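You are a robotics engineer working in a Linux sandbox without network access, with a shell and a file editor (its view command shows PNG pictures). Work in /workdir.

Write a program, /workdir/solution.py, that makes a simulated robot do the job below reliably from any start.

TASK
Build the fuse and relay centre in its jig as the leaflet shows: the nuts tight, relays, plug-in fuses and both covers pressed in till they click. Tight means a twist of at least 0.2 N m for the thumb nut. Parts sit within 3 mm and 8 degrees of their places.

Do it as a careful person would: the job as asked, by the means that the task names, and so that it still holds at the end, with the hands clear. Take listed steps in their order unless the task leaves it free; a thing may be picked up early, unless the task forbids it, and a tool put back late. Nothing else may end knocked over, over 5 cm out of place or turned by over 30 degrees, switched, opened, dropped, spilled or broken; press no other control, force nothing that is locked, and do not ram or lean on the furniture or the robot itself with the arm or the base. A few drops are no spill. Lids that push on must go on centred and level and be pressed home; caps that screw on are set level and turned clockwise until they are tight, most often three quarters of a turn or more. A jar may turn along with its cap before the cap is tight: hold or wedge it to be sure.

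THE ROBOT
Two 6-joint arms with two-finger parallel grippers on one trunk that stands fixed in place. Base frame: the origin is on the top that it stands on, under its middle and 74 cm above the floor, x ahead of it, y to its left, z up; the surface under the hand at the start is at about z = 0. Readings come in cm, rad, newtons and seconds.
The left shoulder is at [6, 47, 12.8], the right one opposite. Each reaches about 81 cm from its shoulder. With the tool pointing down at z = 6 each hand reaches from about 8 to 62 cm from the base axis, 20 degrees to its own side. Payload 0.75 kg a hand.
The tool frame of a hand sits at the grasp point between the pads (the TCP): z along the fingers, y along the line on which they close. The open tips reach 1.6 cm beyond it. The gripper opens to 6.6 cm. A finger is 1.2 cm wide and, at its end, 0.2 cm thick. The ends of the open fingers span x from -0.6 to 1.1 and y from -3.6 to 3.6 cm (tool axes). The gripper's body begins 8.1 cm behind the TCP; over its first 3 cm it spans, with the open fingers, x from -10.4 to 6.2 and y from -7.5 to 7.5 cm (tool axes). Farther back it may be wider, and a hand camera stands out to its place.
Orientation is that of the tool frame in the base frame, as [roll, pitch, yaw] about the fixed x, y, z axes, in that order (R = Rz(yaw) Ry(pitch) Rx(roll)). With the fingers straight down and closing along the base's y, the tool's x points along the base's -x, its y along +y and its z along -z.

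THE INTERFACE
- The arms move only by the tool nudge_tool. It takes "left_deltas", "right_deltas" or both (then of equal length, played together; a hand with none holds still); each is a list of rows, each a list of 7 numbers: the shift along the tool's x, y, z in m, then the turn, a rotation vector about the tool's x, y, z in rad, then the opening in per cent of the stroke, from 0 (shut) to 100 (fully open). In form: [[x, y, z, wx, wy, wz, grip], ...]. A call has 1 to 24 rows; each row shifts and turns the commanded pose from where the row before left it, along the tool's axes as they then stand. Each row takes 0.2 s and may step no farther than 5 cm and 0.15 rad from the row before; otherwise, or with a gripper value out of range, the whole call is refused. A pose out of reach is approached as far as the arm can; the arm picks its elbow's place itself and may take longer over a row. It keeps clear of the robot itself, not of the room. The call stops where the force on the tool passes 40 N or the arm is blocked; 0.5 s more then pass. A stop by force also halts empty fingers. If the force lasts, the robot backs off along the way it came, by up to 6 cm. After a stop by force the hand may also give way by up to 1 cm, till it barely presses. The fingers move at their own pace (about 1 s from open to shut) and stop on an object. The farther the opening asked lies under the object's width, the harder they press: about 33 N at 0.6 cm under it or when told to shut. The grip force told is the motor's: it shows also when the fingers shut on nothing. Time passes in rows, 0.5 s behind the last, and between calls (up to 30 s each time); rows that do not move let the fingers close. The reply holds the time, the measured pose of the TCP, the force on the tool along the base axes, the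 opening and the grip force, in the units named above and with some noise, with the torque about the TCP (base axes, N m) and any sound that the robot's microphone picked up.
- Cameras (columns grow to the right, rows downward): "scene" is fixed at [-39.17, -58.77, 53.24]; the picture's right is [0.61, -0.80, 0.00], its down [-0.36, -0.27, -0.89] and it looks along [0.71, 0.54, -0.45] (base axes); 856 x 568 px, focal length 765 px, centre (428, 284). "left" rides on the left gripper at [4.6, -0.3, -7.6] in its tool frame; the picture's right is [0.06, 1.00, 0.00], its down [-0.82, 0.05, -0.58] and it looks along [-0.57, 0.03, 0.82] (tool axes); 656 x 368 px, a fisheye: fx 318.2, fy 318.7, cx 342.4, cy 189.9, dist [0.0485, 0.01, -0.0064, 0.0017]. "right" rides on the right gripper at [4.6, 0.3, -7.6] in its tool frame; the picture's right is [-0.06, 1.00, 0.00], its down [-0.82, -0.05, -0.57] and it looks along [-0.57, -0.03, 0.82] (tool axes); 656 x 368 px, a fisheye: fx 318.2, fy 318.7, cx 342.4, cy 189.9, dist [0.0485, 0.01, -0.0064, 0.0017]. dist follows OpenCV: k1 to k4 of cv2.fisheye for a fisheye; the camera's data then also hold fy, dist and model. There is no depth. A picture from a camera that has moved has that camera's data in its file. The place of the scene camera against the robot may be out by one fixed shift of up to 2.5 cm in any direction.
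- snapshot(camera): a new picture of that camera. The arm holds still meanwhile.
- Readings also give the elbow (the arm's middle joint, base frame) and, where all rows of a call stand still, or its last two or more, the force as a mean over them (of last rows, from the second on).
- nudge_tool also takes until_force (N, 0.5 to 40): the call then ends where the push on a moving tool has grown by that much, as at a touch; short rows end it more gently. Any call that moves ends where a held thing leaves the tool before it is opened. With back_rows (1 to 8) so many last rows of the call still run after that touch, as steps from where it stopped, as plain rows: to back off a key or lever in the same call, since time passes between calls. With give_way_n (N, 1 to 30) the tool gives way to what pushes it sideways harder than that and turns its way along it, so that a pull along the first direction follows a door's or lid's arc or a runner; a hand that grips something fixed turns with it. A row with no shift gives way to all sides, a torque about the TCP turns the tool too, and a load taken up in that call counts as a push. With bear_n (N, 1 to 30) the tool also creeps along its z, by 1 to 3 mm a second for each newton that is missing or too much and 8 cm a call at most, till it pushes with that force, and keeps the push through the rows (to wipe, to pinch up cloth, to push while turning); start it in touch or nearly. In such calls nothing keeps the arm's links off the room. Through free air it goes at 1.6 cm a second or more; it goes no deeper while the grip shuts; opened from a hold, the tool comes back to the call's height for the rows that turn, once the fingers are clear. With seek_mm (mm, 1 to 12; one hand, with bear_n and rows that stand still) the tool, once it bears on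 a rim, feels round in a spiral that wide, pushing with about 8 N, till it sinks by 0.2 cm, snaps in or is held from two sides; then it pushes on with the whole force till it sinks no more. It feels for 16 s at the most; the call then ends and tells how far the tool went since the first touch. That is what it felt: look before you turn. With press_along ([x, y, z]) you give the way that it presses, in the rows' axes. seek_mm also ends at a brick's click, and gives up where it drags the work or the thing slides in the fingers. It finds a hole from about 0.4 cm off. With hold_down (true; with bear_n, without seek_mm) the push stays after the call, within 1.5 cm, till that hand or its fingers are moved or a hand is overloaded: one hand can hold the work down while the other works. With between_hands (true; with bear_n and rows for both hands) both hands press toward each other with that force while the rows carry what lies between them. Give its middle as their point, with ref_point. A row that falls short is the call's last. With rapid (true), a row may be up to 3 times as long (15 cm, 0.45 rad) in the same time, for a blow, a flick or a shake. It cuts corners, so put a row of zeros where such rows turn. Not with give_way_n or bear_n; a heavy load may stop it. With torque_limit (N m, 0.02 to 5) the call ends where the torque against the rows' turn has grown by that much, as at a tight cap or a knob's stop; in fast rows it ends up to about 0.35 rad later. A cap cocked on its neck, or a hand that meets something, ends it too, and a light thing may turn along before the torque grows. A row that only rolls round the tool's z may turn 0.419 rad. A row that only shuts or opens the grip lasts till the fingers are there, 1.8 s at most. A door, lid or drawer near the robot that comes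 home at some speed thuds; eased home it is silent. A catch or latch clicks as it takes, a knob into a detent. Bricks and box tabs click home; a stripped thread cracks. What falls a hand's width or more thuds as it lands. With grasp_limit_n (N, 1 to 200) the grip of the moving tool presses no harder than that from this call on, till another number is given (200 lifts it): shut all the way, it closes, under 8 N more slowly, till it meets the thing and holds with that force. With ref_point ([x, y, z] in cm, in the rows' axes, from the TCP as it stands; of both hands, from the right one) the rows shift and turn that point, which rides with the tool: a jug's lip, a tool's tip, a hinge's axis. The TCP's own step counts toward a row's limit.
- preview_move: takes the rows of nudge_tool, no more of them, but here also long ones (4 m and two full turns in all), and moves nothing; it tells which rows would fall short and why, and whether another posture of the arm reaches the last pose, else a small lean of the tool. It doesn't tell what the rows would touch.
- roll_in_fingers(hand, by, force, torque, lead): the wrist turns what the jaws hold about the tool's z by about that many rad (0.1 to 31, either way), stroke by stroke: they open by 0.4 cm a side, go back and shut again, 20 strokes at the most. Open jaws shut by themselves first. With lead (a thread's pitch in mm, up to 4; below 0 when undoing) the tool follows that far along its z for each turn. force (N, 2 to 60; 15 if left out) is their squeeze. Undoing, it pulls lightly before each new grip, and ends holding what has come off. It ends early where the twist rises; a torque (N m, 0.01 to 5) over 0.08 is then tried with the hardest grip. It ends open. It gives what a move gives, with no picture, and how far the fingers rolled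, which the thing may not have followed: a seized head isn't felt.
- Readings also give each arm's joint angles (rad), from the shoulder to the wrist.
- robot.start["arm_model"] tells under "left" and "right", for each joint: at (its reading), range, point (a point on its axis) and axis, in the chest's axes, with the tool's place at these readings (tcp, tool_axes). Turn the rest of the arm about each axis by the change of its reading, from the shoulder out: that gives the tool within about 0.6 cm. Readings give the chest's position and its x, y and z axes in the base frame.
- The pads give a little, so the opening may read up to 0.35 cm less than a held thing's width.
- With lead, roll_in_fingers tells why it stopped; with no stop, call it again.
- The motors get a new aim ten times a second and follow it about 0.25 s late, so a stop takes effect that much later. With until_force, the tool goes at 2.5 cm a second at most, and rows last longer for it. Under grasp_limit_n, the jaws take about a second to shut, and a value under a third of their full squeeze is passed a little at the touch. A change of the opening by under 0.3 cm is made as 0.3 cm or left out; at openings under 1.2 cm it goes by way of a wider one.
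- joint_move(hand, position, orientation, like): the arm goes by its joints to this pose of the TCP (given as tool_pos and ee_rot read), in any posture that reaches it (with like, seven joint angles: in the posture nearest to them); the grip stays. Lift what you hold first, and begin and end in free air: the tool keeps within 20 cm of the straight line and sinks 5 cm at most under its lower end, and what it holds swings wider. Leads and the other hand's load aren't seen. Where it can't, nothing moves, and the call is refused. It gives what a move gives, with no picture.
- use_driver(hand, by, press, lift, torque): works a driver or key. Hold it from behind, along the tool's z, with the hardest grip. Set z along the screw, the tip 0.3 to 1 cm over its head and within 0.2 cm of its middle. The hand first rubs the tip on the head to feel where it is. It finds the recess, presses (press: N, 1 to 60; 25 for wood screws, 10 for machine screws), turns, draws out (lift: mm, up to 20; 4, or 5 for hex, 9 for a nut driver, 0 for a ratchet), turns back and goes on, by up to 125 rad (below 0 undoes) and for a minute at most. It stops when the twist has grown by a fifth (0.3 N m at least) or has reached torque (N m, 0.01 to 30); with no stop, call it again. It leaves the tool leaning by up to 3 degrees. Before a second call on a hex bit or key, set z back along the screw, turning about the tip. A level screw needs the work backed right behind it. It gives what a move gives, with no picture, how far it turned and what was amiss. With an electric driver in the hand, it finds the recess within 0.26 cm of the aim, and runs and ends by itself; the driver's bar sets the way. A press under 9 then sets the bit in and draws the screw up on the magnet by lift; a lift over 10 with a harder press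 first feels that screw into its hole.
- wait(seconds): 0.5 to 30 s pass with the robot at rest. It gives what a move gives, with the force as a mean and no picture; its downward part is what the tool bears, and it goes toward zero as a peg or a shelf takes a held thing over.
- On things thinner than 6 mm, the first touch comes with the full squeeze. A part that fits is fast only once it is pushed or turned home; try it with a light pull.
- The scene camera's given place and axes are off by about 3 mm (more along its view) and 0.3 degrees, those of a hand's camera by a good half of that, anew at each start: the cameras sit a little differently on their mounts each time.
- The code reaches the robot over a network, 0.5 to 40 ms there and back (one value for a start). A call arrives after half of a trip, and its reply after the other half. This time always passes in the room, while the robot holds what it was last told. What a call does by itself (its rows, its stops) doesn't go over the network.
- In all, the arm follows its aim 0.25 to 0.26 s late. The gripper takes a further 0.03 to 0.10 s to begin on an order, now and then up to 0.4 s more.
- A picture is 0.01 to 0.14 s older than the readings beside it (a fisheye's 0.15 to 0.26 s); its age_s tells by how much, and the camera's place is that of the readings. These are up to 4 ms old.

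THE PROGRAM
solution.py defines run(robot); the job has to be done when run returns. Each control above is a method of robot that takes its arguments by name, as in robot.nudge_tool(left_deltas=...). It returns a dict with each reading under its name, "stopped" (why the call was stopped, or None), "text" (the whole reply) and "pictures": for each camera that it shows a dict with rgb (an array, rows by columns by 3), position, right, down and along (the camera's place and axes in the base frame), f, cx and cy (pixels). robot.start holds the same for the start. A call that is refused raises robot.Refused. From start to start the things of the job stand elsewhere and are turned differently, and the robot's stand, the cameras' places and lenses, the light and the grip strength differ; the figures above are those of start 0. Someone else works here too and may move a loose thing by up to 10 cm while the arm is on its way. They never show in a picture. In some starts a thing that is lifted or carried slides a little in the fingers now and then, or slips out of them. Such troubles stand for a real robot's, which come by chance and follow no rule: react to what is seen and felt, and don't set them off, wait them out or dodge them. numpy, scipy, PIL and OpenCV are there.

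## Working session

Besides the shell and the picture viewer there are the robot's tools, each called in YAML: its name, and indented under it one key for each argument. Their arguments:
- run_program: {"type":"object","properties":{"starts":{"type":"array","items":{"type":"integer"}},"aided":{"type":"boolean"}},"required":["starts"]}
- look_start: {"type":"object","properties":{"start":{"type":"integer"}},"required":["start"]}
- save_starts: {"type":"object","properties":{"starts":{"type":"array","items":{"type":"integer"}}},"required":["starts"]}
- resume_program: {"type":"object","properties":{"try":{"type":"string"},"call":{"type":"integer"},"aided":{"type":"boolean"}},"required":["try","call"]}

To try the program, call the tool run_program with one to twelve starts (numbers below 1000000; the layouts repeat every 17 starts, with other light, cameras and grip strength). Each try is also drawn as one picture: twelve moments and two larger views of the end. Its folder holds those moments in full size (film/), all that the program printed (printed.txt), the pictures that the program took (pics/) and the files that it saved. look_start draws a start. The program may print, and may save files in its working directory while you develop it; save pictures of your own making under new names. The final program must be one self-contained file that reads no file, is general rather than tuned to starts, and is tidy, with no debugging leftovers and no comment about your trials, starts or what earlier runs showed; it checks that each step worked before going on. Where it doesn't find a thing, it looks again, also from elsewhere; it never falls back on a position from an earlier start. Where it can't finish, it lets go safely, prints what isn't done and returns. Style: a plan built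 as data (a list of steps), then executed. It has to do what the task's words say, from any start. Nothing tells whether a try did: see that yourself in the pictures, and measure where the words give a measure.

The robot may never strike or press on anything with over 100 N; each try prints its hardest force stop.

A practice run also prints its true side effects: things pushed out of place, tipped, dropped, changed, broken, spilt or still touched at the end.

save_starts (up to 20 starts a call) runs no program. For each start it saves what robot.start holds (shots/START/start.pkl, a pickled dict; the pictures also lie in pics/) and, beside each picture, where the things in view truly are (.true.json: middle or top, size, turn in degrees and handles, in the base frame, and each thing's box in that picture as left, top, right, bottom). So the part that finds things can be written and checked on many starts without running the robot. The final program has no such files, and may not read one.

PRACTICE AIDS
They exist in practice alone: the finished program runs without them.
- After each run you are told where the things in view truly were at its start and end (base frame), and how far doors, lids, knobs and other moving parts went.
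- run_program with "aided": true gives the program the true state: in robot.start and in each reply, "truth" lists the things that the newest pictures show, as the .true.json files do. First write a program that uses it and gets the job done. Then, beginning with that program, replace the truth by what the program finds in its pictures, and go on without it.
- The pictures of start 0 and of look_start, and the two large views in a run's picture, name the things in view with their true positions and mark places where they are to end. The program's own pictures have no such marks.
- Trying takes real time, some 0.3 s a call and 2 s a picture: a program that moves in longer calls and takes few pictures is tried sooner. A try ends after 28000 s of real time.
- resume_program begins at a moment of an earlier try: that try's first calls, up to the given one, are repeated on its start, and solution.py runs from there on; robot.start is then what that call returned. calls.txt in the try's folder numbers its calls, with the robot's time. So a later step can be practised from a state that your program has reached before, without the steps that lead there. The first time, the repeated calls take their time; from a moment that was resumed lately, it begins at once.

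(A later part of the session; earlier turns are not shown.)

```bash
cd /workdir; cat src/00*.py src/10_geom.py src/20_view.py src/30_shapes.py src/40_things.py src/45_kinds.py
```

```text
import copy
import math

import cv2
import numpy as np
from scipy import ndimage, optimize
from scipy.spatial.transform import Rotation

# Lengths are in cm, angles in rad, poses are 4 x 4 matrices.
DEG = math.pi / 180
UP = np.array([0.0, 0.0, 1.0])


# ---------------------------------------------------------------- geometry

def shift(x=0.0, y=0.0, z=0.0):
    pose = np.eye(4)
    pose[:3, 3] = x, y, z
    return pose


def _about(i, j, angle):
    pose = np.eye(4)
    pose[i, i] = pose[j, j] = math.cos(angle)
    pose[j, i] = math.sin(angle)
    pose[i, j] = -pose[j, i]
    return pose


def rot_x(angle):
    return _about(1, 2, angle)


def rot_y(angle):
    return _about(2, 0, angle)


def rot_z(angle):
    return _about(0, 1, angle)


def make_pose(rotation, position):
    pose = np.eye(4)
    pose[:3, :3] = rotation[:3, :3]
    pose[:3, 3] = position
    return pose


def inv(pose):
    return make_pose(pose[:3, :3].T, -pose[:3, :3].T @ pose[:3, 3])


def apply(pose, points):
    return np.asarray(points, float) @ pose[:3, :3].T + pose[:3, 3]


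def from_twist(twist):
    """The pose that a shift (first three numbers) and a rotation vector (last three) give."""
    return make_pose(cv2.Rodrigues(np.asarray(twist[3:], float))[0], twist[:3])


def to_twist(pose):
    return np.concatenate([pose[:3, 3], Rotation.from_matrix(pose[:3, :3]).as_rotvec()])


def between(a, b, share):
    return a @ from_twist(to_twist(inv(a) @ b) * share)


def raised(pose, height):
    return shift(z=height) @ pose


def unit(vector):
    vector = np.asarray(vector, float)
    return vector / (np.linalg.norm(vector, axis=-1, keepdims=True) + 1e-12)


def norm(vector):
    return float(np.linalg.norm(vector))


def wrap(angle):
    return (angle + math.pi) % (2 * math.pi) - math.pi


def heading(vector):
    return math.atan2(vector[1], vector[0])


def angle_between(a, b):
    return math.acos(float(np.clip(unit(a) @ unit(b), -1, 1)))


def tool_down(position, yaw=0.0, tilt=0.0):
    """Fingers down, the camera looking toward yaw; a positive tilt swings the fingers that way too."""
    return shift(*position) @ rot_z(yaw) @ rot_y(math.pi - tilt)


class Kinematics:
    """A six-joint arm with a spherical wrist, sized from the robot's own arm model."""

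    def __init__(self, model, chest):
        points = np.array(model["point"]) + chest
        self.shoulder = points[1]
        upper = points[3] - points[1]
        self.upper = norm(upper)
        self.bend = math.atan2(norm(upper[:2]), upper[2]) - model["at"][1]
        self.bend = min(self.bend, -math.atan2(norm(upper[:2]), upper[2]) - model["at"][1], key=lambda b: abs(b - 0.2))
        self.fore = norm(points[5] - points[3])
        self.hand = norm(np.array(model["tcp"]) + chest - points[5])
        self.mirror = 1.0 if model["axis"][0][2] > 0 else -1.0
        self.limits = np.delete(np.array(model["range"]), 2, axis=0)

    def from_reading(self, angles):
        return np.delete(np.array(angles, float), 2) * [self.mirror, 1, 1, self.mirror, 1, self.mirror]

    def to_reading(self, q):
        return np.insert(q * [self.mirror, 1, 1, self.mirror, 1, self.mirror], 2, 0.0).tolist()

    def frames(self, q):
        """The frames of the six joints, and last that of the tool."""
        waist = shift(*self.shoulder) @ rot_z(q[0])
        shoulder = waist @ rot_y(q[1])
        elbow = shoulder @ shift(self.upper * math.sin(self.bend), 0, self.upper * math.cos(self.bend)) @ rot_y(q[2])
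        forearm = elbow @ shift(z=self.fore) @ rot_z(q[3])
        wrist = forearm @ rot_y(q[4])
        flange = wrist @ rot_z(q[5])
        return waist, shoulder, elbow, forearm, wrist, flange, flange @ shift(z=self.hand)

    def forward(self, q):
        return self.frames(q)[-1]

    def jacobian(self, q):
        """The tool's shift and turn in the base frame for a turn of each joint."""
        frames = self.frames(q)
        axes = np.array([frame[:3, k] for frame, k in zip(frames, (2, 1, 1, 2, 1, 2))])
        arms = np.array([frames[-1][:3, 3] - frame[:3, 3] for frame in frames[:6]])
        return np.vstack([np.cross(axes, arms).T, axes.T])

    def inverse(self, pose, near=None):
        """The elbow-up joint angles for a pose, or None; the wrist bends down unless near tells otherwise."""
        wrist = pose[:3, 3] - self.hand * pose[:3, 2] - self.shoulder
        reach = norm(wrist)
        cosine = (reach ** 2 - self.upper ** 2 - self.fore ** 2) / (2 * self.upper * self.fore)
        if abs(cosine) > 1:
            return None
        fold = math.acos(cosine)
        waist = heading(wrist)
        lean = math.atan2(math.hypot(*wrist[:2]), wrist[2])
        lean -= math.atan2(self.fore * math.sin(fold), self.upper + self.fore * cosine)
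        rest = (rot_z(waist) @ rot_y(lean + fold))[:3, :3].T @ pose[:3, :3]
        q = np.array([waist, lean - self.bend, fold + self.bend, math.atan2(rest[1, 2], rest[0, 2]),
                      math.acos(np.clip(rest[2, 2], -1, 1)), math.atan2(rest[2, 1], -rest[2, 0])])
        if near is not None:
            if abs(wrap(q[3] - near[3])) > math.pi / 2 and q[4] < 0.5:
                q[3:] = q[3] + math.pi, -q[4], q[5] + math.pi
            q = near + wrap(q - near)
        return q

    def margin(self, q):
        return float(np.min(np.minimum(q - self.limits[:, 0], self.limits[:, 1] - q)))
# ---------------------------------------------------------------- pictures

class View:
    """One picture with its lens; pose is the camera's place, with x right, y down and z along."""

    def __init__(self, data):
        self.rgb = np.asarray(data["rgb"])
        self.height, self.width = self.rgb.shape[:2]
        self.focal = np.array([data["f"], data.get("fy", data["f"])], float)
        self.centre = np.array([data["cx"], data["cy"]], float) - 0.5
        self.dist = np.array(data["dist"], float) if data.get("model") == "fisheye" else None
        u, _, vt = np.linalg.svd(np.array([data["right"], data["down"], data["along"]], float).T)
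        self.read_pose = make_pose(u @ vt, data["position"])
        self.pose = self.read_pose.copy()
        self.free = np.ones((self.height, self.width), np.uint8)
        if self.dist is not None:
            rows, columns = np.ogrid[:self.height, :self.width]
            self.free[np.hypot(columns - self.centre[0], rows - self.centre[1]) > 1.12 * self.focal[0]] = 0
        self.in_lens = self.free.copy()
        self.image = self._balanced()
        self.grey = self.image.mean(2)

    def _balanced(self):
        """The picture without its colour cast, judged by its large, nearly grey parts."""
        pixels = self.rgb[::4, ::4].reshape(-1, 3).astype(np.float32) + 1
        level = pixels.mean(1)
        greyish = (np.ptp(pixels, axis=1) < 0.35 * level) & (level > 45) & (pixels.max(1) < 245)
        cast = np.median(pixels[greyish] / level[greyish, None], axis=0) if greyish.sum() > 200 else np.ones(3)
        return self.rgb.astype(np.float32) / cast.astype(np.float32)

    def _warp(self, theta):
        t2, k = theta * theta, self.dist
        return theta * (1 + t2 * (k[0] + t2 * (k[1] + t2 * (k[2] + t2 * k[3]))))

    def lens(self, points):
        """Pixels of points given in the camera's frame."""
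        flat, depth = points[..., :2], points[..., 2]
        if self.dist is None:
            return flat / np.maximum(depth, 1e-3)[..., None] * self.focal + self.centre
        radius = np.sqrt(flat[..., 0] ** 2 + flat[..., 1] ** 2) + 1e-9
        return flat * (self._warp(np.arctan2(radius, depth)) / radius)[..., None] * self.focal + self.centre

    def project(self, points):
        return self.lens(apply(inv(self.pose), points))

    def rays(self, pixels):
        flat = (np.asarray(pixels, float) - self.centre) / self.focal
        if self.dist is None:
            return unit(np.concatenate([flat, np.ones_like(flat[..., :1])], -1)) @ self.pose[:3, :3].T
        radius = np.linalg.norm(flat, axis=-1, keepdims=True) + 1e-9
        grid = np.linspace(0, 1.5, 300)
        theta = np.interp(radius, self._warp(grid), grid)
        return np.concatenate([flat / radius * np.sin(theta), np.cos(theta)], -1) @ self.pose[:3, :3].T

    def on_level(self, pixels, height):
        rays = self.rays(pixels)
        return self.pose[:3, 3] + rays * ((height - self.pose[2, 3]) / np.minimum(rays[..., 2:], -1e-3))

    def inside(self, pixels, margin=2):
        return ((pixels[..., 0] > margin) & (pixels[..., 0] < self.width - 1 - margin)
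                & (pixels[..., 1] > margin) & (pixels[..., 1] < self.height - 1 - margin))

    def shows(self, pixels):
        columns = np.clip(pixels[..., 0], 0, self.width - 1).astype(int)
        rows = np.clip(pixels[..., 1], 0, self.height - 1).astype(int)
        return self.inside(pixels) & (self.free[rows, columns] > 0)

    def cover(self, solids):
        """A mask of the pixels that these solids fill."""
        mask = np.zeros((self.height, self.width), np.uint8)
        for solid in solids:
            n = solid.sides
            faces = [list(range(n)), list(range(n, 2 * n))] + [[i, (i + 1) % n, n + (i + 1) % n, n + i] for i in range(n)]
            shares = np.linspace(0, 1, 6 if n <= 6 else 2)[:-1, None]
            for face in faces:
                corners = solid.corners[face]
                ring = (corners[:, None] + (np.roll(corners, -1, 0) - corners)[:, None] * shares).reshape(-1, 3)
                cv2.fillPoly(mask, [np.int32(np.clip(self.project(ring), -3000, 3000) * 8)], 1, shift=3)
        return mask

    def unmasked(self):
        other = copy.copy(self)
        other.free = self.in_lens
        return other


def sample(image, pixels):
    """The image's values at these pixels, for an array of pixels of any shape."""
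    flat = pixels.reshape(-1, 2).astype(np.float32)
    count = len(flat)
    flat = np.concatenate([flat, np.zeros((256 - count % 256, 2), np.float32)]).reshape(-1, 256, 2)
    values = cv2.remap(image, flat, None, cv2.INTER_LINEAR, borderMode=cv2.BORDER_REPLICATE)
    return values.reshape((-1,) + image.shape[2:])[:count].reshape(pixels.shape[:-1] + image.shape[2:])


def level_grid(x_range, y_range, height, step):
    xs, ys = np.meshgrid(np.arange(*x_range, step), np.arange(*y_range, step), indexing="ij")
    return np.stack([xs, ys, np.full_like(xs, height)], -1)
# ---------------------------------------------------------------- shapes

# How each paint shows at an outline: the mix of red, green and blue that is higher inside than outside.
PROBES = {
    "red": (1.0, -0.5, -0.5), "orange": (1.0, -0.1, -0.9), "copper": (1.3, -0.3, -1.0),
    "yellow": (0.5, 0.5, -1.0), "green": (-0.8, 1.2, -0.4), "blue": (-1.0, -0.1, 1.1),
    "purple": (0.4, -1.3, 0.9), "dark": (-0.5, -0.5, -0.5), "bright": (0.5, 0.5, 0.5),
    "tint": (-4.0, 1.7, 2.3), "plain": (0.0, 0.0, 0.0),
}


class Solid:
    """A convex prism over an outline that runs counterclockwise; its top may have another, parallel outline."""

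    def __init__(self, outline, bottom, top, paint="plain", weight=1.0, top_outline=None):
        self.sides = len(outline)
        self.corners = np.vstack([np.c_[outline, np.full(self.sides, bottom)],
                                  np.c_[outline if top_outline is None else top_outline, np.full(self.sides, top)]])
        self.paint, self.weight = paint, weight

    def moved(self, pose):
        other = copy.copy(self)
        other.corners = apply(pose, self.corners)
        return other

    def planes(self):
        """Outward normals and distances of the side faces, then of the bottom and the top."""
        low, high = self.corners[:self.sides], self.corners[self.sides:]
        normals = unit(np.cross(np.roll(low, -1, 0) - low, high - low))
        axis = unit(np.cross(low[1] - low[0], low[2] - low[1]))
        normals = np.vstack([normals, -axis, axis])
        return normals, np.sum(normals * np.vstack([low, low[0], high[0]]), 1)

    def edges(self):
        """Each edge's ends, the normals of its two faces, and whether it only shows as an outline."""
        normals, n = self.planes()[0], self.sides
        for i in range(n):
            j = (i + 1) % n
            yield self.corners[i], self.corners[j], normals[i], normals[n], False
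            yield self.corners[n + i], self.corners[n + j], normals[i], normals[n + 1], False
            yield self.corners[j], self.corners[n + j], normals[i], normals[j], normals[i] @ normals[j] > 0.8


def span(extent):
    """A range; a single number is a size about zero."""
    return (-extent / 2, extent / 2) if np.isscalar(extent) else sorted(extent)


def rectangle(x, y):
    (x0, x1), (y0, y1) = span(x), span(y)
    return np.array([(x0, y0), (x1, y0), (x1, y1), (x0, y1)], float)


def block(x, y, z, paint="plain", weight=1.0):
    return Solid(rectangle(x, y), *span(z), paint, weight)


def circle(x, y, radius, count=20):
    turns = np.arange(count) * 2 * math.pi / count
    return np.c_[x + radius * np.cos(turns), y + radius * np.sin(turns)]


def disc(x, y, radius, z, paint="plain", weight=1.0, top_radius=None):
    return Solid(circle(x, y, radius), *z, paint, weight, circle(x, y, top_radius or radius))


def surface_points(solids, step):
    """Points along the edges of solids, about step apart."""
    corners = np.vstack([solid.corners for solid in solids if solid.sides <= 6] + [np.zeros((0, 3))])
    points = np.vstack([np.linspace(a, b, int(norm(b - a) / step) + 2) for solid in solids for a, b, *_ in solid.edges()])
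    points = points[np.unique(np.round(points / (0.6 * step)), axis=0, return_index=True)[1]]
    return np.unique(np.round(np.vstack([corners, points]), 3), axis=0)


class Bodies:
    """Several solids, for asking what they hide and how far points are from them."""

    def __init__(self, solids=()):
        planes = [solid.planes() for solid in solids]
        self.normals = np.vstack([p[0] for p in planes] + [np.zeros((0, 3))])
        self.offsets = np.concatenate([p[1] for p in planes] + [np.zeros(0)])
        self.firsts = np.cumsum([0] + [len(p[1]) for p in planes])[:-1]

    def moved(self, pose, grow=0.0):
        other = copy.copy(self)
        other.normals = self.normals @ pose[:3, :3].T
        other.offsets = self.offsets + other.normals @ pose[:3, 3] + grow
        return other

    def distance(self, points):
        if not len(self.firsts):
            return np.full(len(points), 99.0)
        return np.maximum.reduceat(points @ self.normals.T - self.offsets, self.firsts, axis=1).min(1)

    def hide(self, points, eye):
        if not len(self.firsts) or not len(points):
            return np.zeros(len(points), bool)
        start = points @ self.normals.T - self.offsets + 0.015
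        fall = start - (self.normals @ eye - self.offsets + 0.015)
        crossing = start / np.where(np.abs(fall) < 1e-9, 1e-9, fall)
        enter = np.maximum.reduceat(np.where(fall >= 0, crossing, 0.0), self.firsts, axis=1)
        leave = np.minimum.reduceat(np.where(fall < 0, crossing, 1.0), self.firsts, axis=1)
< truncated lines 363-460 >
...dex[keep], outline[keep], points[keep], pixels[keep]
    along = view.project(points + 0.05 * shape.tangents[index] @ pose[:3, :3].T) - pixels
    foreshortening = np.linalg.norm(along, axis=1) / 0.05 * np.linalg.norm(points - eye, axis=1) / view.focal[0]
    along = unit(along)
    across = np.c_[-along[:, 1], along[:, 0]]
    inward = view.project(points + 0.02 * (apply(pose, shape.middles[index]) - points)) - pixels
    across *= np.where(np.sum(across * inward, 1) > 0, 1.0, -1.0)[:, None]
    steps = np.arange(-reach - 1.5, reach + 1.6, 0.5)
    grid = (pixels[:, None, None] + steps[None, :, None, None] * across[:, None, None]
            + np.array([-1.5, 0.0, 1.5])[None, None, :, None] * along[:, None, None])
    profile = sample(view.image, grid).mean(2)
    slope = ndimage.gaussian_filter1d(profile, 1.5, axis=1, order=1, mode="nearest")[:, 2:-2] * 2
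    level = ndimage.uniform_filter1d(profile.mean(2), 7, axis=1, mode="nearest")[:, 2:-2]
    steps = steps[2:-2]
    probes = shape.probes[index] * outline[:, None]
    response = np.where(probes.any(1)[:, None], np.einsum("nsc,nc->ns", slope, probes), np.linalg.norm(slope, axis=2))
    peaks = (response[:, 1:-1] >= response[:, :-2]) & (response[:, 1:-1] > response[:, 2:])
    strength = np.clip(response / (0.07 * level + 2.5), 0, None)[:, 1:-1]
    clarity = strength ** 2 / (1 + strength ** 2) * peaks
    best = np.argmax(clarity * np.exp(-0.5 * (steps[1:-1] / reach) ** 2), axis=1)
    rows = np.arange(len(best))
    before, top, after = (response[rows, best + k] for k in range(3))
    offsets = steps[best + 1] + 0.25 * np.clip((before - after) / np.minimum(before - 2 * top + after, -1e-6), -1, 1)
    weights = shape.weights[index] * np.where(outline, 1.0, 0.4) * np.minimum(foreshortening, 1.0)
    return points, across, offsets, weights, clarity[rows, best]


def trace_labels(view, shape, pose, hiders=()):
    """The same for white labels on a dark face, by their centres of brightness."""
    points, across, offsets = [], [], []
    for x, y, z, half_x, half_y in shape.labels:
        middle = np.array([x, y, z])
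        window = level_grid((-half_x - 0.18, half_x + 0.181), (-half_y - 0.18, half_y + 0.181), 0.0, 0.06).reshape(-1, 3)
        window -= window.mean(0)
        probe = apply(pose, middle + window[::7])
        if not view.shows(view.project(probe)).all() or any(b.hide(probe, view.pose[:3, 3]).any() for b in hiders):
            continue
        found = middle.copy()
        for _ in range(3):
            values = sample(view.grey, view.project(apply(pose, found + window)))
            low, high = np.percentile(values, (15, 97))
            ink = np.clip(values - low - 0.25 * (high - low), 0, None) + 1e-6
            found = found + ink @ window / ink.sum()
        spread = np.sqrt(ink @ window[:, :2] ** 2 / ink.sum()) / (half_x, half_y)
        if high > 1.7 * low and norm(found - middle) < 0.4 and np.all((spread > 0.45) & (spread < 0.78)):
            points += [apply(pose, middle)] * 2
            across += [(1.0, 0.0), (0.0, 1.0)]
            offsets += list(view.project(apply(pose, found)) - view.project(points[-1]))
    count = len(offsets)
    return np.reshape(points, (-1, 3)), np.reshape(across, (-1, 2)), np.array(offsets), np.full(count, 6.0), np.ones(count)


class Fit:
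    """A fitted pose; score is the share of the visible edges found in place, seen is how much was visible."""

    def __init__(self, pose, score, seen, information):
        self.pose, self.score, self.seen, self.information = pose, score, seen, information


def fit_shape(views, shape, pose, frame, spread, reaches=(6, 4, 2.5, 2), hiders=(), start=None):
    """Moves a shape onto its edges in the pictures. It may leave pose by about spread along and about frame's axes."""
    stiffness = np.diag(1 / np.square(spread))
    back = inv(frame)
    current = pose if start is None else start
    score, seen, information = 0.0, 0.0, stiffness
    for reach in reaches:
        jacobians, found = [], []
        for view in views:
            traces = [trace_edges(view, shape, current, reach, hiders), trace_labels(view, shape, current, hiders)]
            points, across, *rest = (np.concatenate(part) for part in zip(*traces))
            pixels = view.project(points)
            slopes = np.stack([np.sum((view.project(points + 0.01 * axis) - pixels) * across, 1) / 0.01
                               for axis in frame[:3, :3].T], 1)
            jacobians.append(np.hstack([slopes, np.cross(apply(back, points), slopes)]))
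            found.append(rest)
        jacobian = np.vstack(jacobians)
        offsets, weights, clarity = (np.concatenate(part) for part in zip(*found))
        if len(offsets) < 6:
            return Fit(current, 0.0, 0.0, stiffness)
        gone = to_twist(back @ current @ inv(pose) @ frame)
        step = np.zeros(6)
        for width in np.linspace(reach, max(0.7, reach / 4), 5):
            trust = weights * clarity / (1 + ((offsets - jacobian @ step) / width) ** 2) ** 2 / max(1.0, reach / 2) ** 2
            information = jacobian.T @ (jacobian * trust[:, None])
            step = np.linalg.solve(information + stiffness, jacobian.T @ (trust * offsets) - stiffness @ gone)
        current = frame @ from_twist(step) @ back @ current
        seen = float(weights.sum())
        score = float(weights @ (clarity * np.exp(-0.5 * (offsets - jacobian @ step) ** 2)) / (seen + 1e-6))
    return Fit(current, score, seen, information)
# ---------------------------------------------------------------- the hand

def _tapered(low, high, paint="dark", weight=0.0):
    """A solid between two level rectangles, each given as (x range, y range, z)."""
    return Solid(rectangle(*low[:2]), low[2], high[2], paint, weight, rectangle(*high[:2]))


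# A finger's cross-sections from its root to its tip: x range, y range outward from the pad, z.
FINGER = [((-2.0, 2.0), (0.62, 2.8), -7.5), ((-2.8, 2.8), (0.62, 2.8), -5.6), ((-2.8, 2.8), (0.62, 2.8), -4.9),
          ((-2.2, 2.2), (0.55, 2.4), -4.2), ((-1.49, 1.56), (0.36, 1.85), -2.3), ((-0.17, 0.82), (-0.01, 0.16), 1.44)]
HAND_BODY = [block((-3.5, 2.3), 15.0, (-10.5, -8.1)), block((2.3, 6.3), 2.4, (-10.5, -7.6)),
             block((-11.5, -3.5), 5.2, (-14.0, -9.8)), block(7.0, 7.0, (-22.0, -10.5))]


def finger_solids(opening, grow=0.0):
    solids = []
    for side in (1, -1):
        cuts = [((x0 - grow, x1 + grow), (side * (opening / 2 + y0 - grow), side * (opening / 2 + y1 + grow)), z)
                for (x0, x1), (y0, y1), z in FINGER]
        cuts[-1] = (*cuts[-1][:2], cuts[-1][2] + grow)
        solids += [_tapered(a, b, weight=float(b is cuts[-1])) for a, b in zip(cuts, cuts[1:])]
    return solids


FINGER_POINTS = surface_points(finger_solids(0.0)[:len(FINGER) - 1], 0.7)
TIP_CORNERS = np.array([(x, 0.0, FINGER[-1][2]) for x in FINGER[-1][0]])
BODY_POINTS = surface_points(HAND_BODY, 1.8)


def hand_points(opening):
    finger = FINGER_POINTS + (0.0, opening / 2, 0.0)
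    return np.vstack([finger, finger * (1, -1, 1), BODY_POINTS])


# The room that each of these points is given: little at the fingertips, more behind them.
HAND_MARGINS = 0.08 + 0.06 * (FINGER[-1][2] - hand_points(0.0)[:, 2])


# ---------------------------------------------------------------- the fuse box

# The box's frame: origin on the table, x toward the far row, y toward the studs.
DECK, LEDGE = 3.7, 2.75
ROW = 2.6
STUD_COLUMNS = (11.2, 6.1)
WASHER_TOP, STUD_TOP = 4.12, 5.72
POCKET_COLUMNS = (0.24, -3.97, -7.08, -9.68, -12.28)
POCKET_SIZES = ((3.03, 2.83), (2.43, 1.73), (3.14, 1.13), (3.14, 1.13), (3.14, 1.13))


def box_shape():
    solids = [block(10.38, (3.43, 13.74), (LEDGE, DECK)), block(10.38, (-13.74, 2.67), (LEDGE, DECK)),
              block(11.22, 28.44, (0.9, LEDGE), "dark", 0.5), block(15.4, 32.0, (0.0, 0.9), weight=0.0)]
    marks, labels = [], []
    for side in (1, -1):
        for y in STUD_COLUMNS:
            solids += [disc(side * ROW, y, 0.92, (DECK, WASHER_TOP), "bright", 2.0),
                       disc(side * ROW, y, 0.4, (WASHER_TOP, STUD_TOP), "bright")]
        for y, size in zip(POCKET_COLUMNS, POCKET_SIZES):
            marks.append((rectangle(*size) + (side * ROW, y), DECK, "dark", 1))
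            labels.append((side * 0.49, y, DECK, 0.31, 0.5))
        labels.append((side * ROW, 8.7, DECK, 0.35, 1.15))
        for end in (1, -1):
            solids += [block((side * 5.83, side * 6.64), (end * 11.5, end * 15.23), (0.9, 2.23), "blue"),
                       block((side * 3.0, side * 5.83), (end * 14.41, end * 15.23), (0.9, 2.23), "blue")]
    return Shape(solids, marks, labels, 0.4)


BOX = box_shape()


# ---------------------------------------------------------------- what else stands on the table

POLE = Shape([disc(0, 0, 6.0, (0.0, 5.2), weight=0.0), disc(0, 0, 4.8, (5.2, 13.0), weight=0.0), block((-12, 2.5), 5.0, (13.0, 70.0), weight=0.0)])
ARM_BASE = Shape([disc(0, 0, 11.5, (0.0, 1.5), weight=0.0), disc(0, 0, 7.8, (1.5, 17.0), weight=0.0)])
# ---------------------------------------------------------------- the loose parts

TIP = np.array([0.32, 0.0, 1.5])
UPRIGHT, ON_FACE, ON_EDGE, UPSIDE_DOWN = np.eye(4), rot_y(math.pi / 2), rot_x(math.pi / 2), rot_x(math.pi)


class Grip:
    """A way to hold a part: the tool's pose in the part's frame. Only a final grip can fit the part."""

    def __init__(self, pose, width, cost, final):
        self.pose, self.width, self.cost, self.final = pose, width, cost, final


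class Kind:
    """A kind of part. Its frame is in its middle, with z up once it is fitted.

    core is the middle of what the fingers take. rests are the ways it lies, the likeliest first.
    turns are the turns about z that leave it looking the same.
    """

    def __init__(self, name, paint, shape, core, rests, grips, turns=2):
        self.name, self.paint, self.shape, self.rests, self.grips = name, paint, shape, rests, grips
        self.core = np.array([0.0, 0.0, core])
        self.turns = [rot_z(2 * math.pi * i / turns) for i in range(turns)]
        self.points = surface_points(shape.solids, max(0.5, shape.radius / 6))

    def lying(self, rest, x, y, yaw, level=0.0):
        return shift(x, y, level - apply(rest, self.shape.corners)[:, 2].min()) @ rot_z(yaw) @ rest


def grips_around(core, sides, final_tilts, depths=(0.55, 0.4, 0.25, 0.15, 0.05, -0.05, -0.15)):
    """Grips from all round, for each (yaw, width, cost) of a pair of faces, with the tips so deep past the core."""
    grips = []
    for yaw, width, cost in sides:
        for turn in (yaw, yaw + math.pi):
            for tilt in sorted({*range(-180, 180, 15), *final_tilts}):
                for depth in depths:
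                    pose = tool_down((0, 0, core), turn, tilt * DEG) @ shift(*(depth * UP - TIP))
                    grips.append(Grip(pose, width, cost + 1.5 * (depths[0] - depth), tilt in final_tilts))
    return grips


def plug_kind(name, paint, size, body, pins, pin_size):
    top = size[2] / 2
    solids = [block(*size[:2], (top - body, top), paint)]
    for x, y in pins:
        solids.append(Solid(rectangle(*pin_size) + (x, y), -top, top - body, weight=0.7))
    sides = [(0.0, size[1], 0.0), (math.pi / 2, size[0], 0.8)]
    rests = [ON_FACE, ON_EDGE, UPRIGHT, UPSIDE_DOWN]
    core = top - body / 2
    return Kind(name, paint, Shape(solids, step=0.2), core, rests, grips_around(core + 0.15, sides, (0, -15, -30, -38, -45)))


def four(x, y):
    return [(x, y), (x, -y), (-x, y), (-x, -y)]


def fuse_kind(amps, paint):
    return plug_kind(f"{amps} A fuse", paint, (0.86, 2.9, 3.4), 2.15, [(0, 0.82), (0, -0.82)], (0.08, 0.8))


def strip_kind(amps, paint):
    solids, marks = [block(2.62, 1.62, 1.4, paint)], []
    arc = [(2.55 + 0.9 * math.cos(a), 0.9 * math.sin(a)) for a in np.linspace(-2.25, 2.25, 15)]
    for end in (1, -1):
        solids += [disc(end * 2.55, 0, 0.9, (-0.68, -0.55), weight=0.0), block((end * 1.31, end * 2.55), 1.4, (-0.68, -0.55), weight=0.0)]
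        for outline in (end * np.array([(1.25, -0.7)] + arc + [(1.25, 0.7)]), circle(end * 2.55, 0, 0.44)):
            marks += [(outline, -0.55, "plain", 1), (outline, -0.68, "plain", -1)]
    grips = grips_around(0.15, [(0.0, 1.62, 0.0)], (0, -15, -30)) + grips_around(0.25, [(math.pi / 2, 2.62, 1.0)], ())
    return Kind(f"{amps} A strip fuse", paint, Shape(solids, marks, step=0.2), 0.0, [UPRIGHT, ON_EDGE, UPSIDE_DOWN], grips)


def busbar_kind():
    solids, marks = [block(1.58, 1.78, (0.46, 0.7), "copper")], []
    for end in (1, -1):
        solids += [disc(0, end * 2.6, 1.0, (-0.7, -0.46), "copper"), block(1.58, (end * 0.89, end * 2.6), (-0.7, -0.46), "copper"),
                   block(1.58, (end * 0.65, end * 0.89), (-0.7, 0.46), "copper")]
        marks += [(circle(0, end * 2.6, 0.45), -0.46, "plain", 1), (circle(0, end * 2.6, 0.45), -0.7, "plain", -1)]
    grips = grips_around(0.3, [(0.0, 1.78, 0.0)], (0, -15, -30))
    return Kind("busbar", "copper", Shape(solids, marks, step=0.2), 0.0, [UPRIGHT, ON_FACE, UPSIDE_DOWN], grips)


def nut_kind():
    solids = [disc(0, 0, 1.3, (-0.1, 1.05), "red"), disc(0, 0, 0.71, (-1.05, -0.1), weight=0.7)]
    marks = [(circle(0, 0, 0.42), 1.05, "dark", 1), (circle(0, 0, 0.42), -1.05, "dark", -1)]
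    grips = grips_around(0.48, [(yaw * DEG, 2.6, 0.0) for yaw in range(0, 180, 15)], (), (0.45, 0.25))
    grips += [Grip(tool_down((0, 0, 0.25 + TIP[2]), yaw * DEG), 2.6, 0.0, True) for yaw in range(0, 360, 15)]
    rests = [UPRIGHT, ON_FACE, rot_y(61 * DEG), UPSIDE_DOWN]
    return Kind("thumb nut", "red", Shape(solids, marks, step=0.2), 0.48, rests, grips, turns=24)


def cover_kind(name, paint, length, height):
    solids = [block(11.05, length, (-height / 2, height / 2), "tint"), block(1.35, 4.9, (height / 2, height / 2 + 1.75), paint, 1.5)]
    grips = [grip for grip in grips_around(height / 2 + 0.9, [(math.pi / 2, 1.35, 0.0)], (0, -15, 15), (0.5, 0.25)) if grip.final]
    return Kind(name, paint, Shape(solids), height / 2 + 0.9, [UPRIGHT], grips)


BUSBAR, NUT = busbar_kind(), nut_kind()
STRIP_150, STRIP_100 = strip_kind(150, "purple"), strip_kind(100, "bright")
POWER_RELAY = plug_kind("power relay", "dark", (2.58, 2.78, 3.6), 2.52, four(0.55, 0.85), (0.6, 0.14))
MICRO_RELAY = plug_kind("micro relay", "plain", (1.5, 2.2, 3.5), 2.41, four(0.33, 0.63), (0.42, 0.14))
FUSE_20, FUSE_30, FUSE_40, FUSE_60 = fuse_kind(20, "yellow"), fuse_kind(30, "green"), fuse_kind(40, "orange"), fuse_kind(60, "blue")
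STUD_COVER, SOCKET_COVER = cover_kind("stud cover", "red", 11.05, 4.4), cover_kind("socket cover", "dark", 17.05, 3.45)


class Part(Thing):
    """One loose or fitted part, where it was last seen."""

    def __init__(self, kind, pose, score=0.0):
        super().__init__(kind.shape, pose)
        self.kind, self.score = kind, score
        self.fitted = False

    @property
    def core(self):
        return apply(self.pose, self.kind.core)cat: 'src/00*.py': No such file or directory
```

```bash
cd /workdir; sed -n 96,205p src/30_shapes.py
```

```text
        if not len(self.firsts) or not len(points):
            return np.zeros(len(points), bool)
        start = points @ self.normals.T - self.offsets + 0.015
        fall = start - (self.normals @ eye - self.offsets + 0.015)
        crossing = start / np.where(np.abs(fall) < 1e-9, 1e-9, fall)
        enter = np.maximum.reduceat(np.where(fall >= 0, crossing, 0.0), self.firsts, axis=1)
        leave = np.minimum.reduceat(np.where(fall < 0, crossing, 1.0), self.firsts, axis=1)
        return (np.maximum(enter, 0.0) < leave).any(1)


class Shape:
    """A rigid thing as the cameras see it: solids, marks drawn on their faces, and printed labels.

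    A mark is (outline, height, paint, facing); the paint tells how its inside differs from the face.
    A label is (x, y, z, half height, half width).
    """

    def __init__(self, solids, marks=(), labels=(), step=0.3):
        self.solids = list(solids)
        self.opaque = self.solids[0].paint != "tint"
        self.bodies = Bodies(self.solids)
        self.labels = np.array(labels, float).reshape(-1, 5)
        self.corners = np.vstack([solid.corners for solid in self.solids])
        self.low, self.high = self.corners.min(0), self.corners.max(0)
        self.radius = float(np.linalg.norm(self.corners, axis=1).max())
        rows = []
        for solid in self.solids:
            if solid.weight > 0:
                rows += [(*edge, solid.corners.mean(0), solid.paint, solid.weight) for edge in solid.edges()]
        for outline, height, paint, facing in marks:
            ring = np.c_[outline, np.full(len(outline), height)]
            for a, b in zip(ring, np.roll(ring, -1, 0)):
                rows.append((a, b, facing * UP, -facing * UP, None, ring.mean(0), paint, 1.0))
        counts = [max(1, round(norm(row[1] - row[0]) / step)) for row in rows]
        shares = np.concatenate([(np.arange(n) + 0.5) / n for n in counts] + [np.zeros(0)])[:, None]

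        def column(values):
            return np.repeat(np.array(values), counts, axis=0)

        if rows:
            starts, ends = column([row[0] for row in rows]), column([row[1] for row in rows])
            self.points = starts + (ends - starts) * shares
            self.tangents = unit(ends - starts)
            self.faces = column([row[2:4] for row in rows])
            self.is_mark = column([row[4] is None for row in rows])
            self.is_smooth = column([bool(row[4]) for row in rows])
            self.middles = column([row[5] for row in rows])
            self.probes = column([PROBES[row[6]] for row in rows])
            lengths = column([min(1.0, norm(row[1] - row[0]) / step) for row in rows])
            self.weights = column([row[7] for row in rows]) * lengths

    def at(self, pose):
        return [solid.moved(pose) for solid in self.solids]

    def seen_from(self, eye):
        """The edge points that show from a place in the shape's own frame, and which of them are outlines."""
        facing = np.einsum("nij,nj->ni", self.faces, unit(eye - self.points))
        outline = facing[:, 0] * facing[:, 1] < 0
        shown = np.where(self.is_mark, facing[:, 0] > 0.15, outline | ((facing.min(1) > 0.12) & ~self.is_smooth))
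        index = np.flatnonzero(shown)
        index = index[~self.bodies.hide(self.points[index], eye)]
        return index, outline[index]


class Thing:
    """A shape at a place."""

    def __init__(self, shape, pose):
        self.shape, self.pose = shape, pose

    @property
    def bodies(self):
        return self.shape.bodies.moved(self.pose)


def clearance(things, points, margins=0.0, most=3.0):
    """How much farther than their margins the points are from the things."""
    margins = np.broadcast_to(margins, len(points))
    low, high = points.min(0), points.max(0)
    for thing in things:
        middle = thing.pose[:3, 3]
        if norm(middle - np.clip(middle, low, high)) < thing.shape.radius + most + margins.max():
            local = (points - middle) @ thing.pose[:3, :3]
            near = np.maximum(thing.shape.low - local, local - thing.shape.high).max(1) < most + margins
            if near.any():
                most = min(most, float(np.min(thing.shape.bodies.distance(local[near]) - margins[near])))
    return most


# ---------------------------------------------------------------- fitting shapes to pictures

def trace_edges(view, shape, pose, reach, hiders=()):
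    """Looks across each visible edge for the picture's own edge.

    Gives the points, the directions looked in, how many pixels off each edge was found, its weight
    by the model and how clear it is (0 to 1).
    """
    eye = view.pose[:3, 3]
    index, outline = shape.seen_from(apply(inv(pose), eye))
    points = apply(pose, shape.points[index])
    pixels = view.project(points)
    keep = view.shows(pixels)
    for bodies in hiders:
        keep[keep] = ~bodies.hide(points[keep], eye)
    index, outline, points, pixels = index[keep], outline[keep], points[keep], pixels[keep]
    along = view.project(points + 0.05 * shape.tangents[index] @ pose[:3, :3].T) - pixels
    foreshortening = np.linalg.norm(along, axis=1) / 0.05 * np.linalg.norm(points - eye, axis=1) / view.focal[0]
    along = unit(along)
    across = np.c_[-along[:, 1], along[:, 0]]
    inward = view.project(points + 0.02 * (apply(pose, shape.middles[index]) - points)) - pixels
```

```bash
cd /workdir; cat src/50_arm.py src/60_calib.py src/65_recognise.py
```

```text
# ---------------------------------------------------------------- moving an arm

FULL_OPENING = 6.6
WRIST, WRIST_AND_SHOULDER, ALL_JOINTS = [3, 4, 5], [1, 3, 4, 5], [0, 1, 2, 3, 4, 5]


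class Arm:
    """One arm with its camera.

    The joints sag and stick, so each is aimed past its goal by its slack, and they read wrong by
    offsets that calibrate() finds. All poses that go in or come out are true ones.
    """

    def __init__(self, robot, hand):
        self.robot, self.hand = robot, hand
        self.side = 1 if hand == "left" else -1
        self.read_kin = Kinematics(robot.start["arm_model"][hand], np.array(robot.start["chest position"]))
        self.kin = copy.copy(self.read_kin)
        self.offsets = np.zeros(6)
        self.q = self.kin.from_reading(robot.start[hand + "_joint angles"])
        self.read(robot.start)
        self.read_mount = inv(self.kin.forward(self.q)) @ View(robot.start["pictures"][hand]).read_pose
        self.mount = self.finger_mount = self.read_mount
        self.grip = FULL_OPENING
        self.bias = np.zeros(6)
        self.aim, self.aim_known = self.q, False
        self.held = self.in_hand = None

    def read(self, reply):
        """Takes over a reply; the joint readings are coarse, so they are made to agree with the tool's position."""
        rough = self.kin.from_reading(reply[self.hand + "_joint angles"])
        gap = reply[self.hand + "_tool_pos"] - self.read_kin.forward(rough)[:3, 3]
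        self.q = rough + np.linalg.lstsq(self.read_kin.jacobian(rough)[:3], gap, rcond=0.03)[0]
        self.opening = reply[self.hand + "_grip_width"]
        self.force = np.array(reply[self.hand + "_ft_force"])
        self.reply = reply

    @property
    def joints(self):
        return self.q + self.offsets

    @property
    def tool(self):
        return self.kin.forward(self.joints)

    def reach(self, pose):
        """Joint angles for a pose, or None unless the arm has room to move there."""
        q = self.kin.inverse(pose)
        if q is not None and self.kin.margin(q) > 0.15 and q[2] > 0.45 and 0.35 < q[4] < 2.05:
            return q
        return None

    @staticmethod
    def effort(q):
        """How awkward a posture is: the arm stretched, the wrist straight or folded, the forearm rolled."""
        return 2 * max(0.0, 0.85 - q[2]) + max(0.0, 0.7 - q[4]) + 2 * max(0.0, q[4] - 1.85) + 0.15 * abs(q[3]) + 0.05 * abs(q[5])

    def slack(self, q):
        """How far each joint sags from its aim, and how far to either side of that it sticks."""
        frames = self.kin.frames(q)
        reach = math.hypot(*(frames[4][:2, 3] - self.kin.shoulder[:2]))
        sag = np.array([0.0, 0.65 * reach - 6.0, 5.0, 0.0, 0.0, 0.0])
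        stick = np.array([2.0, 0.22 * reach + 8.5, 9.0, 4.5, 6.5, 4.0])
        return sag / 1000 + self.bias, stick / 1000

    def nudge(self, rows, **options):
        self.read(self.robot.nudge_tool(**{self.hand + "_deltas": rows}, **options))
        return self.reply

    def percent(self):
        return float(np.clip(self.grip / FULL_OPENING * 100, 0, 100))

    def follow(self, path, free=True, **options):
        """Takes the joints through a list of angles; tells whether nothing stopped them."""
        start = here = self.joints
        aims, sides = [self.aim], np.zeros(6)
        for goal in path:
            sides = np.where(np.abs(goal - here) > 6e-4, np.sign(goal - here), sides)
            sag, stick = self.slack(goal - self.offsets)
            aim = np.where(sides != 0, goal - self.offsets - sag + sides * stick, aims[-1])
            gap = to_twist(inv(self.kin.forward(aims[-1])) @ self.kin.forward(aim))
            count = int(max(norm(gap[:3]) / 4.0, norm(gap[3:]) / 0.135)) + 1
            aims += list(np.linspace(aims[-1], aim, count + 1)[1:])
            here = goal
        poses = [self.kin.forward(aim) for aim in aims]
        steps = [to_twist(inv(a) @ b) for a, b in zip(poses, poses[1:])]
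        rows = [[*(step[:3] / 100).tolist(), *step[3:].tolist(), self.percent()] for step in steps]
        for first in range(0, len(rows), 24):
            if self.nudge(rows[first:first + 24], **options)["stopped"]:
                self.resume(sides)
                return False
        self.aim = aims[-1]
        if free:
            moved = (self.joints - start) * np.sign(here - start) > 0.003
            self.bias += np.where(moved, 0.7, np.where(sides != 0, 0.4, 0.0)) * np.clip(self.joints - here, -0.02, 0.02)
        return True

    def resume(self, sides=0.0):
        """Guesses the aim after a call in which the robot chose it."""
        sag, stick = self.slack(self.q)
        self.aim = self.q - sag + sides * stick
        self.aim_known = False

    def aim_anew(self):
        """Gives the arm a known aim again, where it stands in free air."""
        self.bias = np.zeros(6)
        aim = self.q - self.slack(self.q)[0]
        pose = self.read_kin.forward(aim)
        self.read(self.robot.joint_move(hand=self.hand, position=pose[:3, 3].tolist(), like=self.kin.to_reading(aim),
                                        orientation=Rotation.from_matrix(pose[:3, :3]).as_euler("xyz").tolist()))
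        self.aim, self.aim_known = aim, True

    def line(self, goal, step=3.0, start=None):
        """Joint angles along the straight way to a pose, or None where the arm can't follow it."""
        path = [self.joints if start is None else start]
        origin = self.kin.forward(path[0])
        gap = to_twist(inv(origin) @ goal)
        count = int(max(norm(gap[:3]) / step, norm(gap[3:]) / 0.12)) + 1
        for share in np.arange(1, count + 1) / count:
            q = self.kin.inverse(origin @ from_twist(gap * share), path[-1])
            if q is None or self.kin.margin(q) < 0.02 or np.abs(q - path[-1]).max() > 0.6:
                return None
            path.append(q)
        return path[1:]

    def move(self, goal, step=3.0, **options):
        path = self.line(goal, step)
        return path is not None and self.follow(path, **options)

    def swing(self, start, goal):
        """Joint angles along the way on which all joints turn evenly."""
        coarse = [self.kin.forward(q) for q in np.linspace(start, goal, 9)]
        gaps = [to_twist(inv(a) @ b) for a, b in zip(coarse, coarse[1:])]
        count = int(8 * max(max(norm(gap[:3]) / 3.8, norm(gap[3:]) / 0.13) for gap in gaps)) + 1
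        return list(np.linspace(start, goal, count + 1)[1:])

    def miss(self, goal, point):
        """The shift of a point of the tool, and the turn, that are left to go, in the base frame."""
        tool = self.tool
        return np.concatenate([apply(goal, point) - apply(tool, point), to_twist(goal @ inv(tool))[3:]])

    def settle(self, goal, point=(0.0, 0.0, 0.0), level=0.06, height=0.15, angle=1.2 * DEG, tries=5):
        """Corrects the tool's pose with as few joints as will do, since the wrist's stick the least."""
        allowed = np.array([level, level, height, angle, angle, angle])
        for _ in range(tries):
            miss = self.miss(goal, point) / allowed
            if np.abs(miss).max() < 1:
                return True
            jacobian = self.kin.jacobian(self.joints)
            jacobian[:3] += np.cross(jacobian[3:].T, self.tool[:3, :3] @ point).T
            jacobian /= allowed[:, None]
            for joints in (WRIST, WRIST_AND_SHOULDER, ALL_JOINTS):
                step = np.zeros(6)
                step[joints] = np.linalg.lstsq(jacobian[:, joints], miss, rcond=1e-3)[0]
                if np.abs(miss - jacobian @ step).max() < 0.6:
                    break
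            if not self.follow([self.joints + step]):
                return False
        return np.abs(self.miss(goal, point) / allowed).max() < 1

    def set_grip(self, opening, **options):
        self.grip = opening
        self.nudge([[0.0] * 6 + [self.percent()]], **options)

    def look(self):
        self.read(self.robot.wait(seconds=0.5))
        view = View(self.robot.snapshot(camera=self.hand)["pictures"][self.hand])
        view.q = self.read_kin.inverse(view.read_pose @ inv(self.read_mount), self.q)
        view.q = self.q if view.q is None else view.q
        view.opening = self.opening
        self.place(view)
        return view

    def place(self, view):
        """Gives a view its true pose and blanks out the fingers."""
        view.tool = self.kin.forward(view.q + self.offsets)
        view.pose = view.tool @ self.mount
        seen_tool = view.pose @ inv(self.finger_mount)
        fingers = [solid.moved(seen_tool) for solid in finger_solids(view.opening, 0.1)]
        view.free = view.in_lens & (1 - view.cover(fingers))


def viewpoint(point, distance, yaw, tilt):
    """The tool's pose that has a point in the camera's clear view, beyond the fingertips."""
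    pose = tool_down((0, 0, 0), yaw, tilt)
    pose[:3, 3] = np.asarray(point) - apply(pose, np.array([4.6, 0.0, -7.6]) + distance * unit([-0.36, 0.0, 0.93]))
    return pose
# ---------------------------------------------------------------- calibrating the arms on the fuse box

def find_fingers(arm, views):
    """Corrects the camera's place on the hand by where the open fingers show in it."""
    fingers = Shape(finger_solids(views[0].opening), step=0.2)
    views = [view.unmasked() for view in views]
    for view in views:
        view.pose = arm.read_mount
    spread = [0.4, 0.4, 0.4, 0.002, 0.002, 0.002]
    starts = [shift(x, y, z) for x in (-0.25, 0.25) for y in (-0.3, 0.0, 0.3) for z in (-0.3, 0.3)]
    rough = max((fit_shape(views[:2], fingers, np.eye(4), np.eye(4), spread, (10, 5, 3), start=start)
                 for start in starts), key=lambda fit: fit.score)
    fit = fit_shape(views, fingers, np.eye(4), np.eye(4), spread, (4, 2.5, 2), start=rough.pose)
    if fit.score > 0.5:
        arm.mount = arm.finger_mount = inv(fit.pose) @ arm.read_mount
    return fit


def relief(grey, known):
    """What is lighter or darker than its surroundings, where the picture is known."""
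    def blur(image, width):
        return cv2.GaussianBlur(image * known, (0, 0), width) / (cv2.GaussianBlur(known, (0, 0), width) + 1e-3)

    level = np.log(grey + 8).astype(np.float32)
    return np.clip(blur(level, 1.0) - blur(level, 5.0), -0.6, 0.6) * known


def box_sketch(yaw, step):
    """The box's top in shades of grey, as a level picture would show it."""
    x, y, _ = np.moveaxis(apply(rot_z(-yaw), level_grid((-12, 12), (-17, 17), 0.0, step)), -1, 0)
    x = np.abs(x)
    grey = np.where((x < 5.3) & (np.abs(y) < 13.9), 60.0, 110.0)
    grey[(x < 5.2) & (np.abs(y - 3.05) < 0.38)] = 20
    for column, (length, width) in zip(POCKET_COLUMNS, POCKET_SIZES):
        grey[(np.abs(x - ROW) < length / 2) & (np.abs(y - column) < width / 2)] = 22
        grey[(x < 0.8) & (np.abs(y - column) < 0.5)] = 115
    for column in STUD_COLUMNS:
        grey[np.hypot(x - ROW, y - column) < 0.95] = 130
    grey[(np.abs(x - ROW) < 0.35) & (np.abs(y - 8.7) < 1.15)] = 115
    return relief(grey, np.ones(grey.shape, np.float32)) * ((x < 6.0) & (np.abs(y) < 14.5)).astype(np.float32)


def fit_box(view, guess, loose=False, hiders=()):
    frame = guess @ shift(z=DECK)
    if loose:
        return fit_shape([view], BOX, guess, frame, [1.5, 1.5, 1.5, 0.08, 0.08, 0.08], (12, 8, 5, 3, 2, 2), hiders)
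    return fit_shape([view], BOX, guess, frame, [0.3, 0.3, 0.3, 0.01, 0.01, 0.01], (6, 3, 2, 2), hiders)


def search_box(view):
    """Looks for the box all over a picture."""
    step, matches = 0.2, []
    sketches = [(yaw, box_sketch(yaw, step)) for yaw in np.arange(-32, 33, 4) * DEG]
    for height in (DECK - 1.5, DECK, DECK + 1.5):
        grid = level_grid((8, 56), (-36, 36), height, step)
        pixels = view.project(grid)
        picture = relief(sample(view.grey, pixels), view.shows(pixels).astype(np.float32))
        for yaw, sketch in sketches:
            _, match, _, (column, row) = cv2.minMaxLoc(cv2.matchTemplate(picture, sketch, cv2.TM_CCORR))
            matches.append((match, shift(*(grid[row, column] + (12, 17, -DECK))) @ rot_z(yaw)))
    matches.sort(key=lambda match: -match[0])
    return max((fit_box(view, pose, loose=True) for _, pose in matches[:4]), key=lambda fit: fit.score)


def calibrate(sightings, box):
    """Finds the box's pose and each arm's errors from sightings: (arm, joint readings, the box in the camera).

    An arm's errors are its six joint offsets, the shift of its camera and how far its shoulder has sunk.
    """
    arms = list({arm.hand: arm for arm, _, _ in sightings}.values())
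    usual = np.array([0.0] * 9 + [0.3])
    spread = np.array([0.025, 0.015, 0.02, 0.05, 0.04, 0.05, 0.06, 0.06, 0.06, 0.15])

    def unpack(values):
        return shift(*values[:2]) @ rot_z(values[2]), values[3:].reshape(-1, 10)

    def errors(values):
        pose, own = unpack(values)
        rows = [((own - usual) / spread).ravel()]
        for arm, q, seen in sightings:
            mine = own[arms.index(arm)]
            expected = raised(arm.read_kin.forward(q + mine[:6]), -mine[9])
            tool = pose @ inv(shift(*mine[6:9]) @ arm.finger_mount @ seen)
            rows.append(to_twist(inv(expected) @ tool) / [0.06, 0.06, 0.06, 0.004, 0.004, 0.003])
        return np.concatenate(rows)

    first = np.concatenate([box[:2, 3], [heading(box[:, 0])]] + [usual] * len(arms))
    result = optimize.least_squares(errors, first, loss="soft_l1", f_scale=2.0, x_scale="jac", max_nfev=30)
    box, own = unpack(result.x)
    for arm, mine in zip(arms, own):
        arm.offsets, arm.mount = mine[:6], shift(*mine[6:9]) @ arm.finger_mount
        arm.kin.shoulder = arm.read_kin.shoulder - mine[9] * UP
    return box, float(np.median(np.abs(result.fun[own.size:])))
# ---------------------------------------------------------------- telling how a part lies

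def reaches_for(views, point, lengths):
    """Lengths at a point, as numbers of pixels."""
    scale = np.mean([view.focal[0] / norm(view.pose[:3, 3] - point) for view in views])
    return [max(2.0, round(2 * length * scale) / 2) for length in lengths]


def refit(views, kind, pose, hiders, spread=(0.4, 0.4, 0.2, 0.1, 0.1, 0.15), lengths=(0.35, 0.2, 0.12, 0.08)):
    core = apply(pose, kind.core)
    return fit_shape(views, kind.shape, pose, shift(*core), spread, reaches_for(views, core, lengths), hiders)


def recognise(views, kind, core, hiders, rests=None):
    """The best fits of a kind of part about a place, the best first."""
    level, tilted = (0.5, 0.5, 0.4, 0.015, 0.015, 0.2), (0.4, 0.4, 0.4, 0.2, 0.2, 0.15)
    rough = []
    for order, rest in enumerate(kind.rests[:rests]):
        on_axis = abs(rest[2, 2]) > 0.99
        for yaw in np.arange(0, 360 / len(kind.turns) if on_axis else 360, 18) * DEG:
            pose = shift(*core) @ rot_z(yaw) @ rest @ shift(*-kind.core)
            fit = refit(views[:2], kind, pose, hiders, level, (0.55, 0.3))
            rough.append((fit.score * (0.93 if order else 1.0), order, fit.pose))
    fits, tried = [], []
    for _, order, pose in sorted(rough, key=lambda entry: -entry[0]):
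        if len(tried) < 7 and not any(turn_between(kind, pose, other) < 20 * DEG for other in tried):
            tried.append(pose)
            flat, leaning = refit(views, kind, pose, hiders, level), refit(views, kind, pose, hiders, tilted, (0.45, 0.3, 0.2, 0.12))
            leaning = refit(views, kind, leaning.pose, hiders, tilted, (0.2, 0.12, 0.08))
            leaning.score *= 0.92
            fits.append(max(flat, leaning, key=lambda fit: fit.score))
            fits[-1].score *= 0.93 if order else 1.0
    return sorted(fits, key=lambda fit: -fit.score)


def turn_between(kind, a, b):
    """The angle between two poses of a part, but for the turns that leave it the same."""
    traces = [np.trace(a[:3, :3].T @ b[:3, :3] @ turn[:3, :3]) for turn in kind.turns]
    return math.acos(float(np.clip((max(traces) - 1) / 2, -1, 1)))
```

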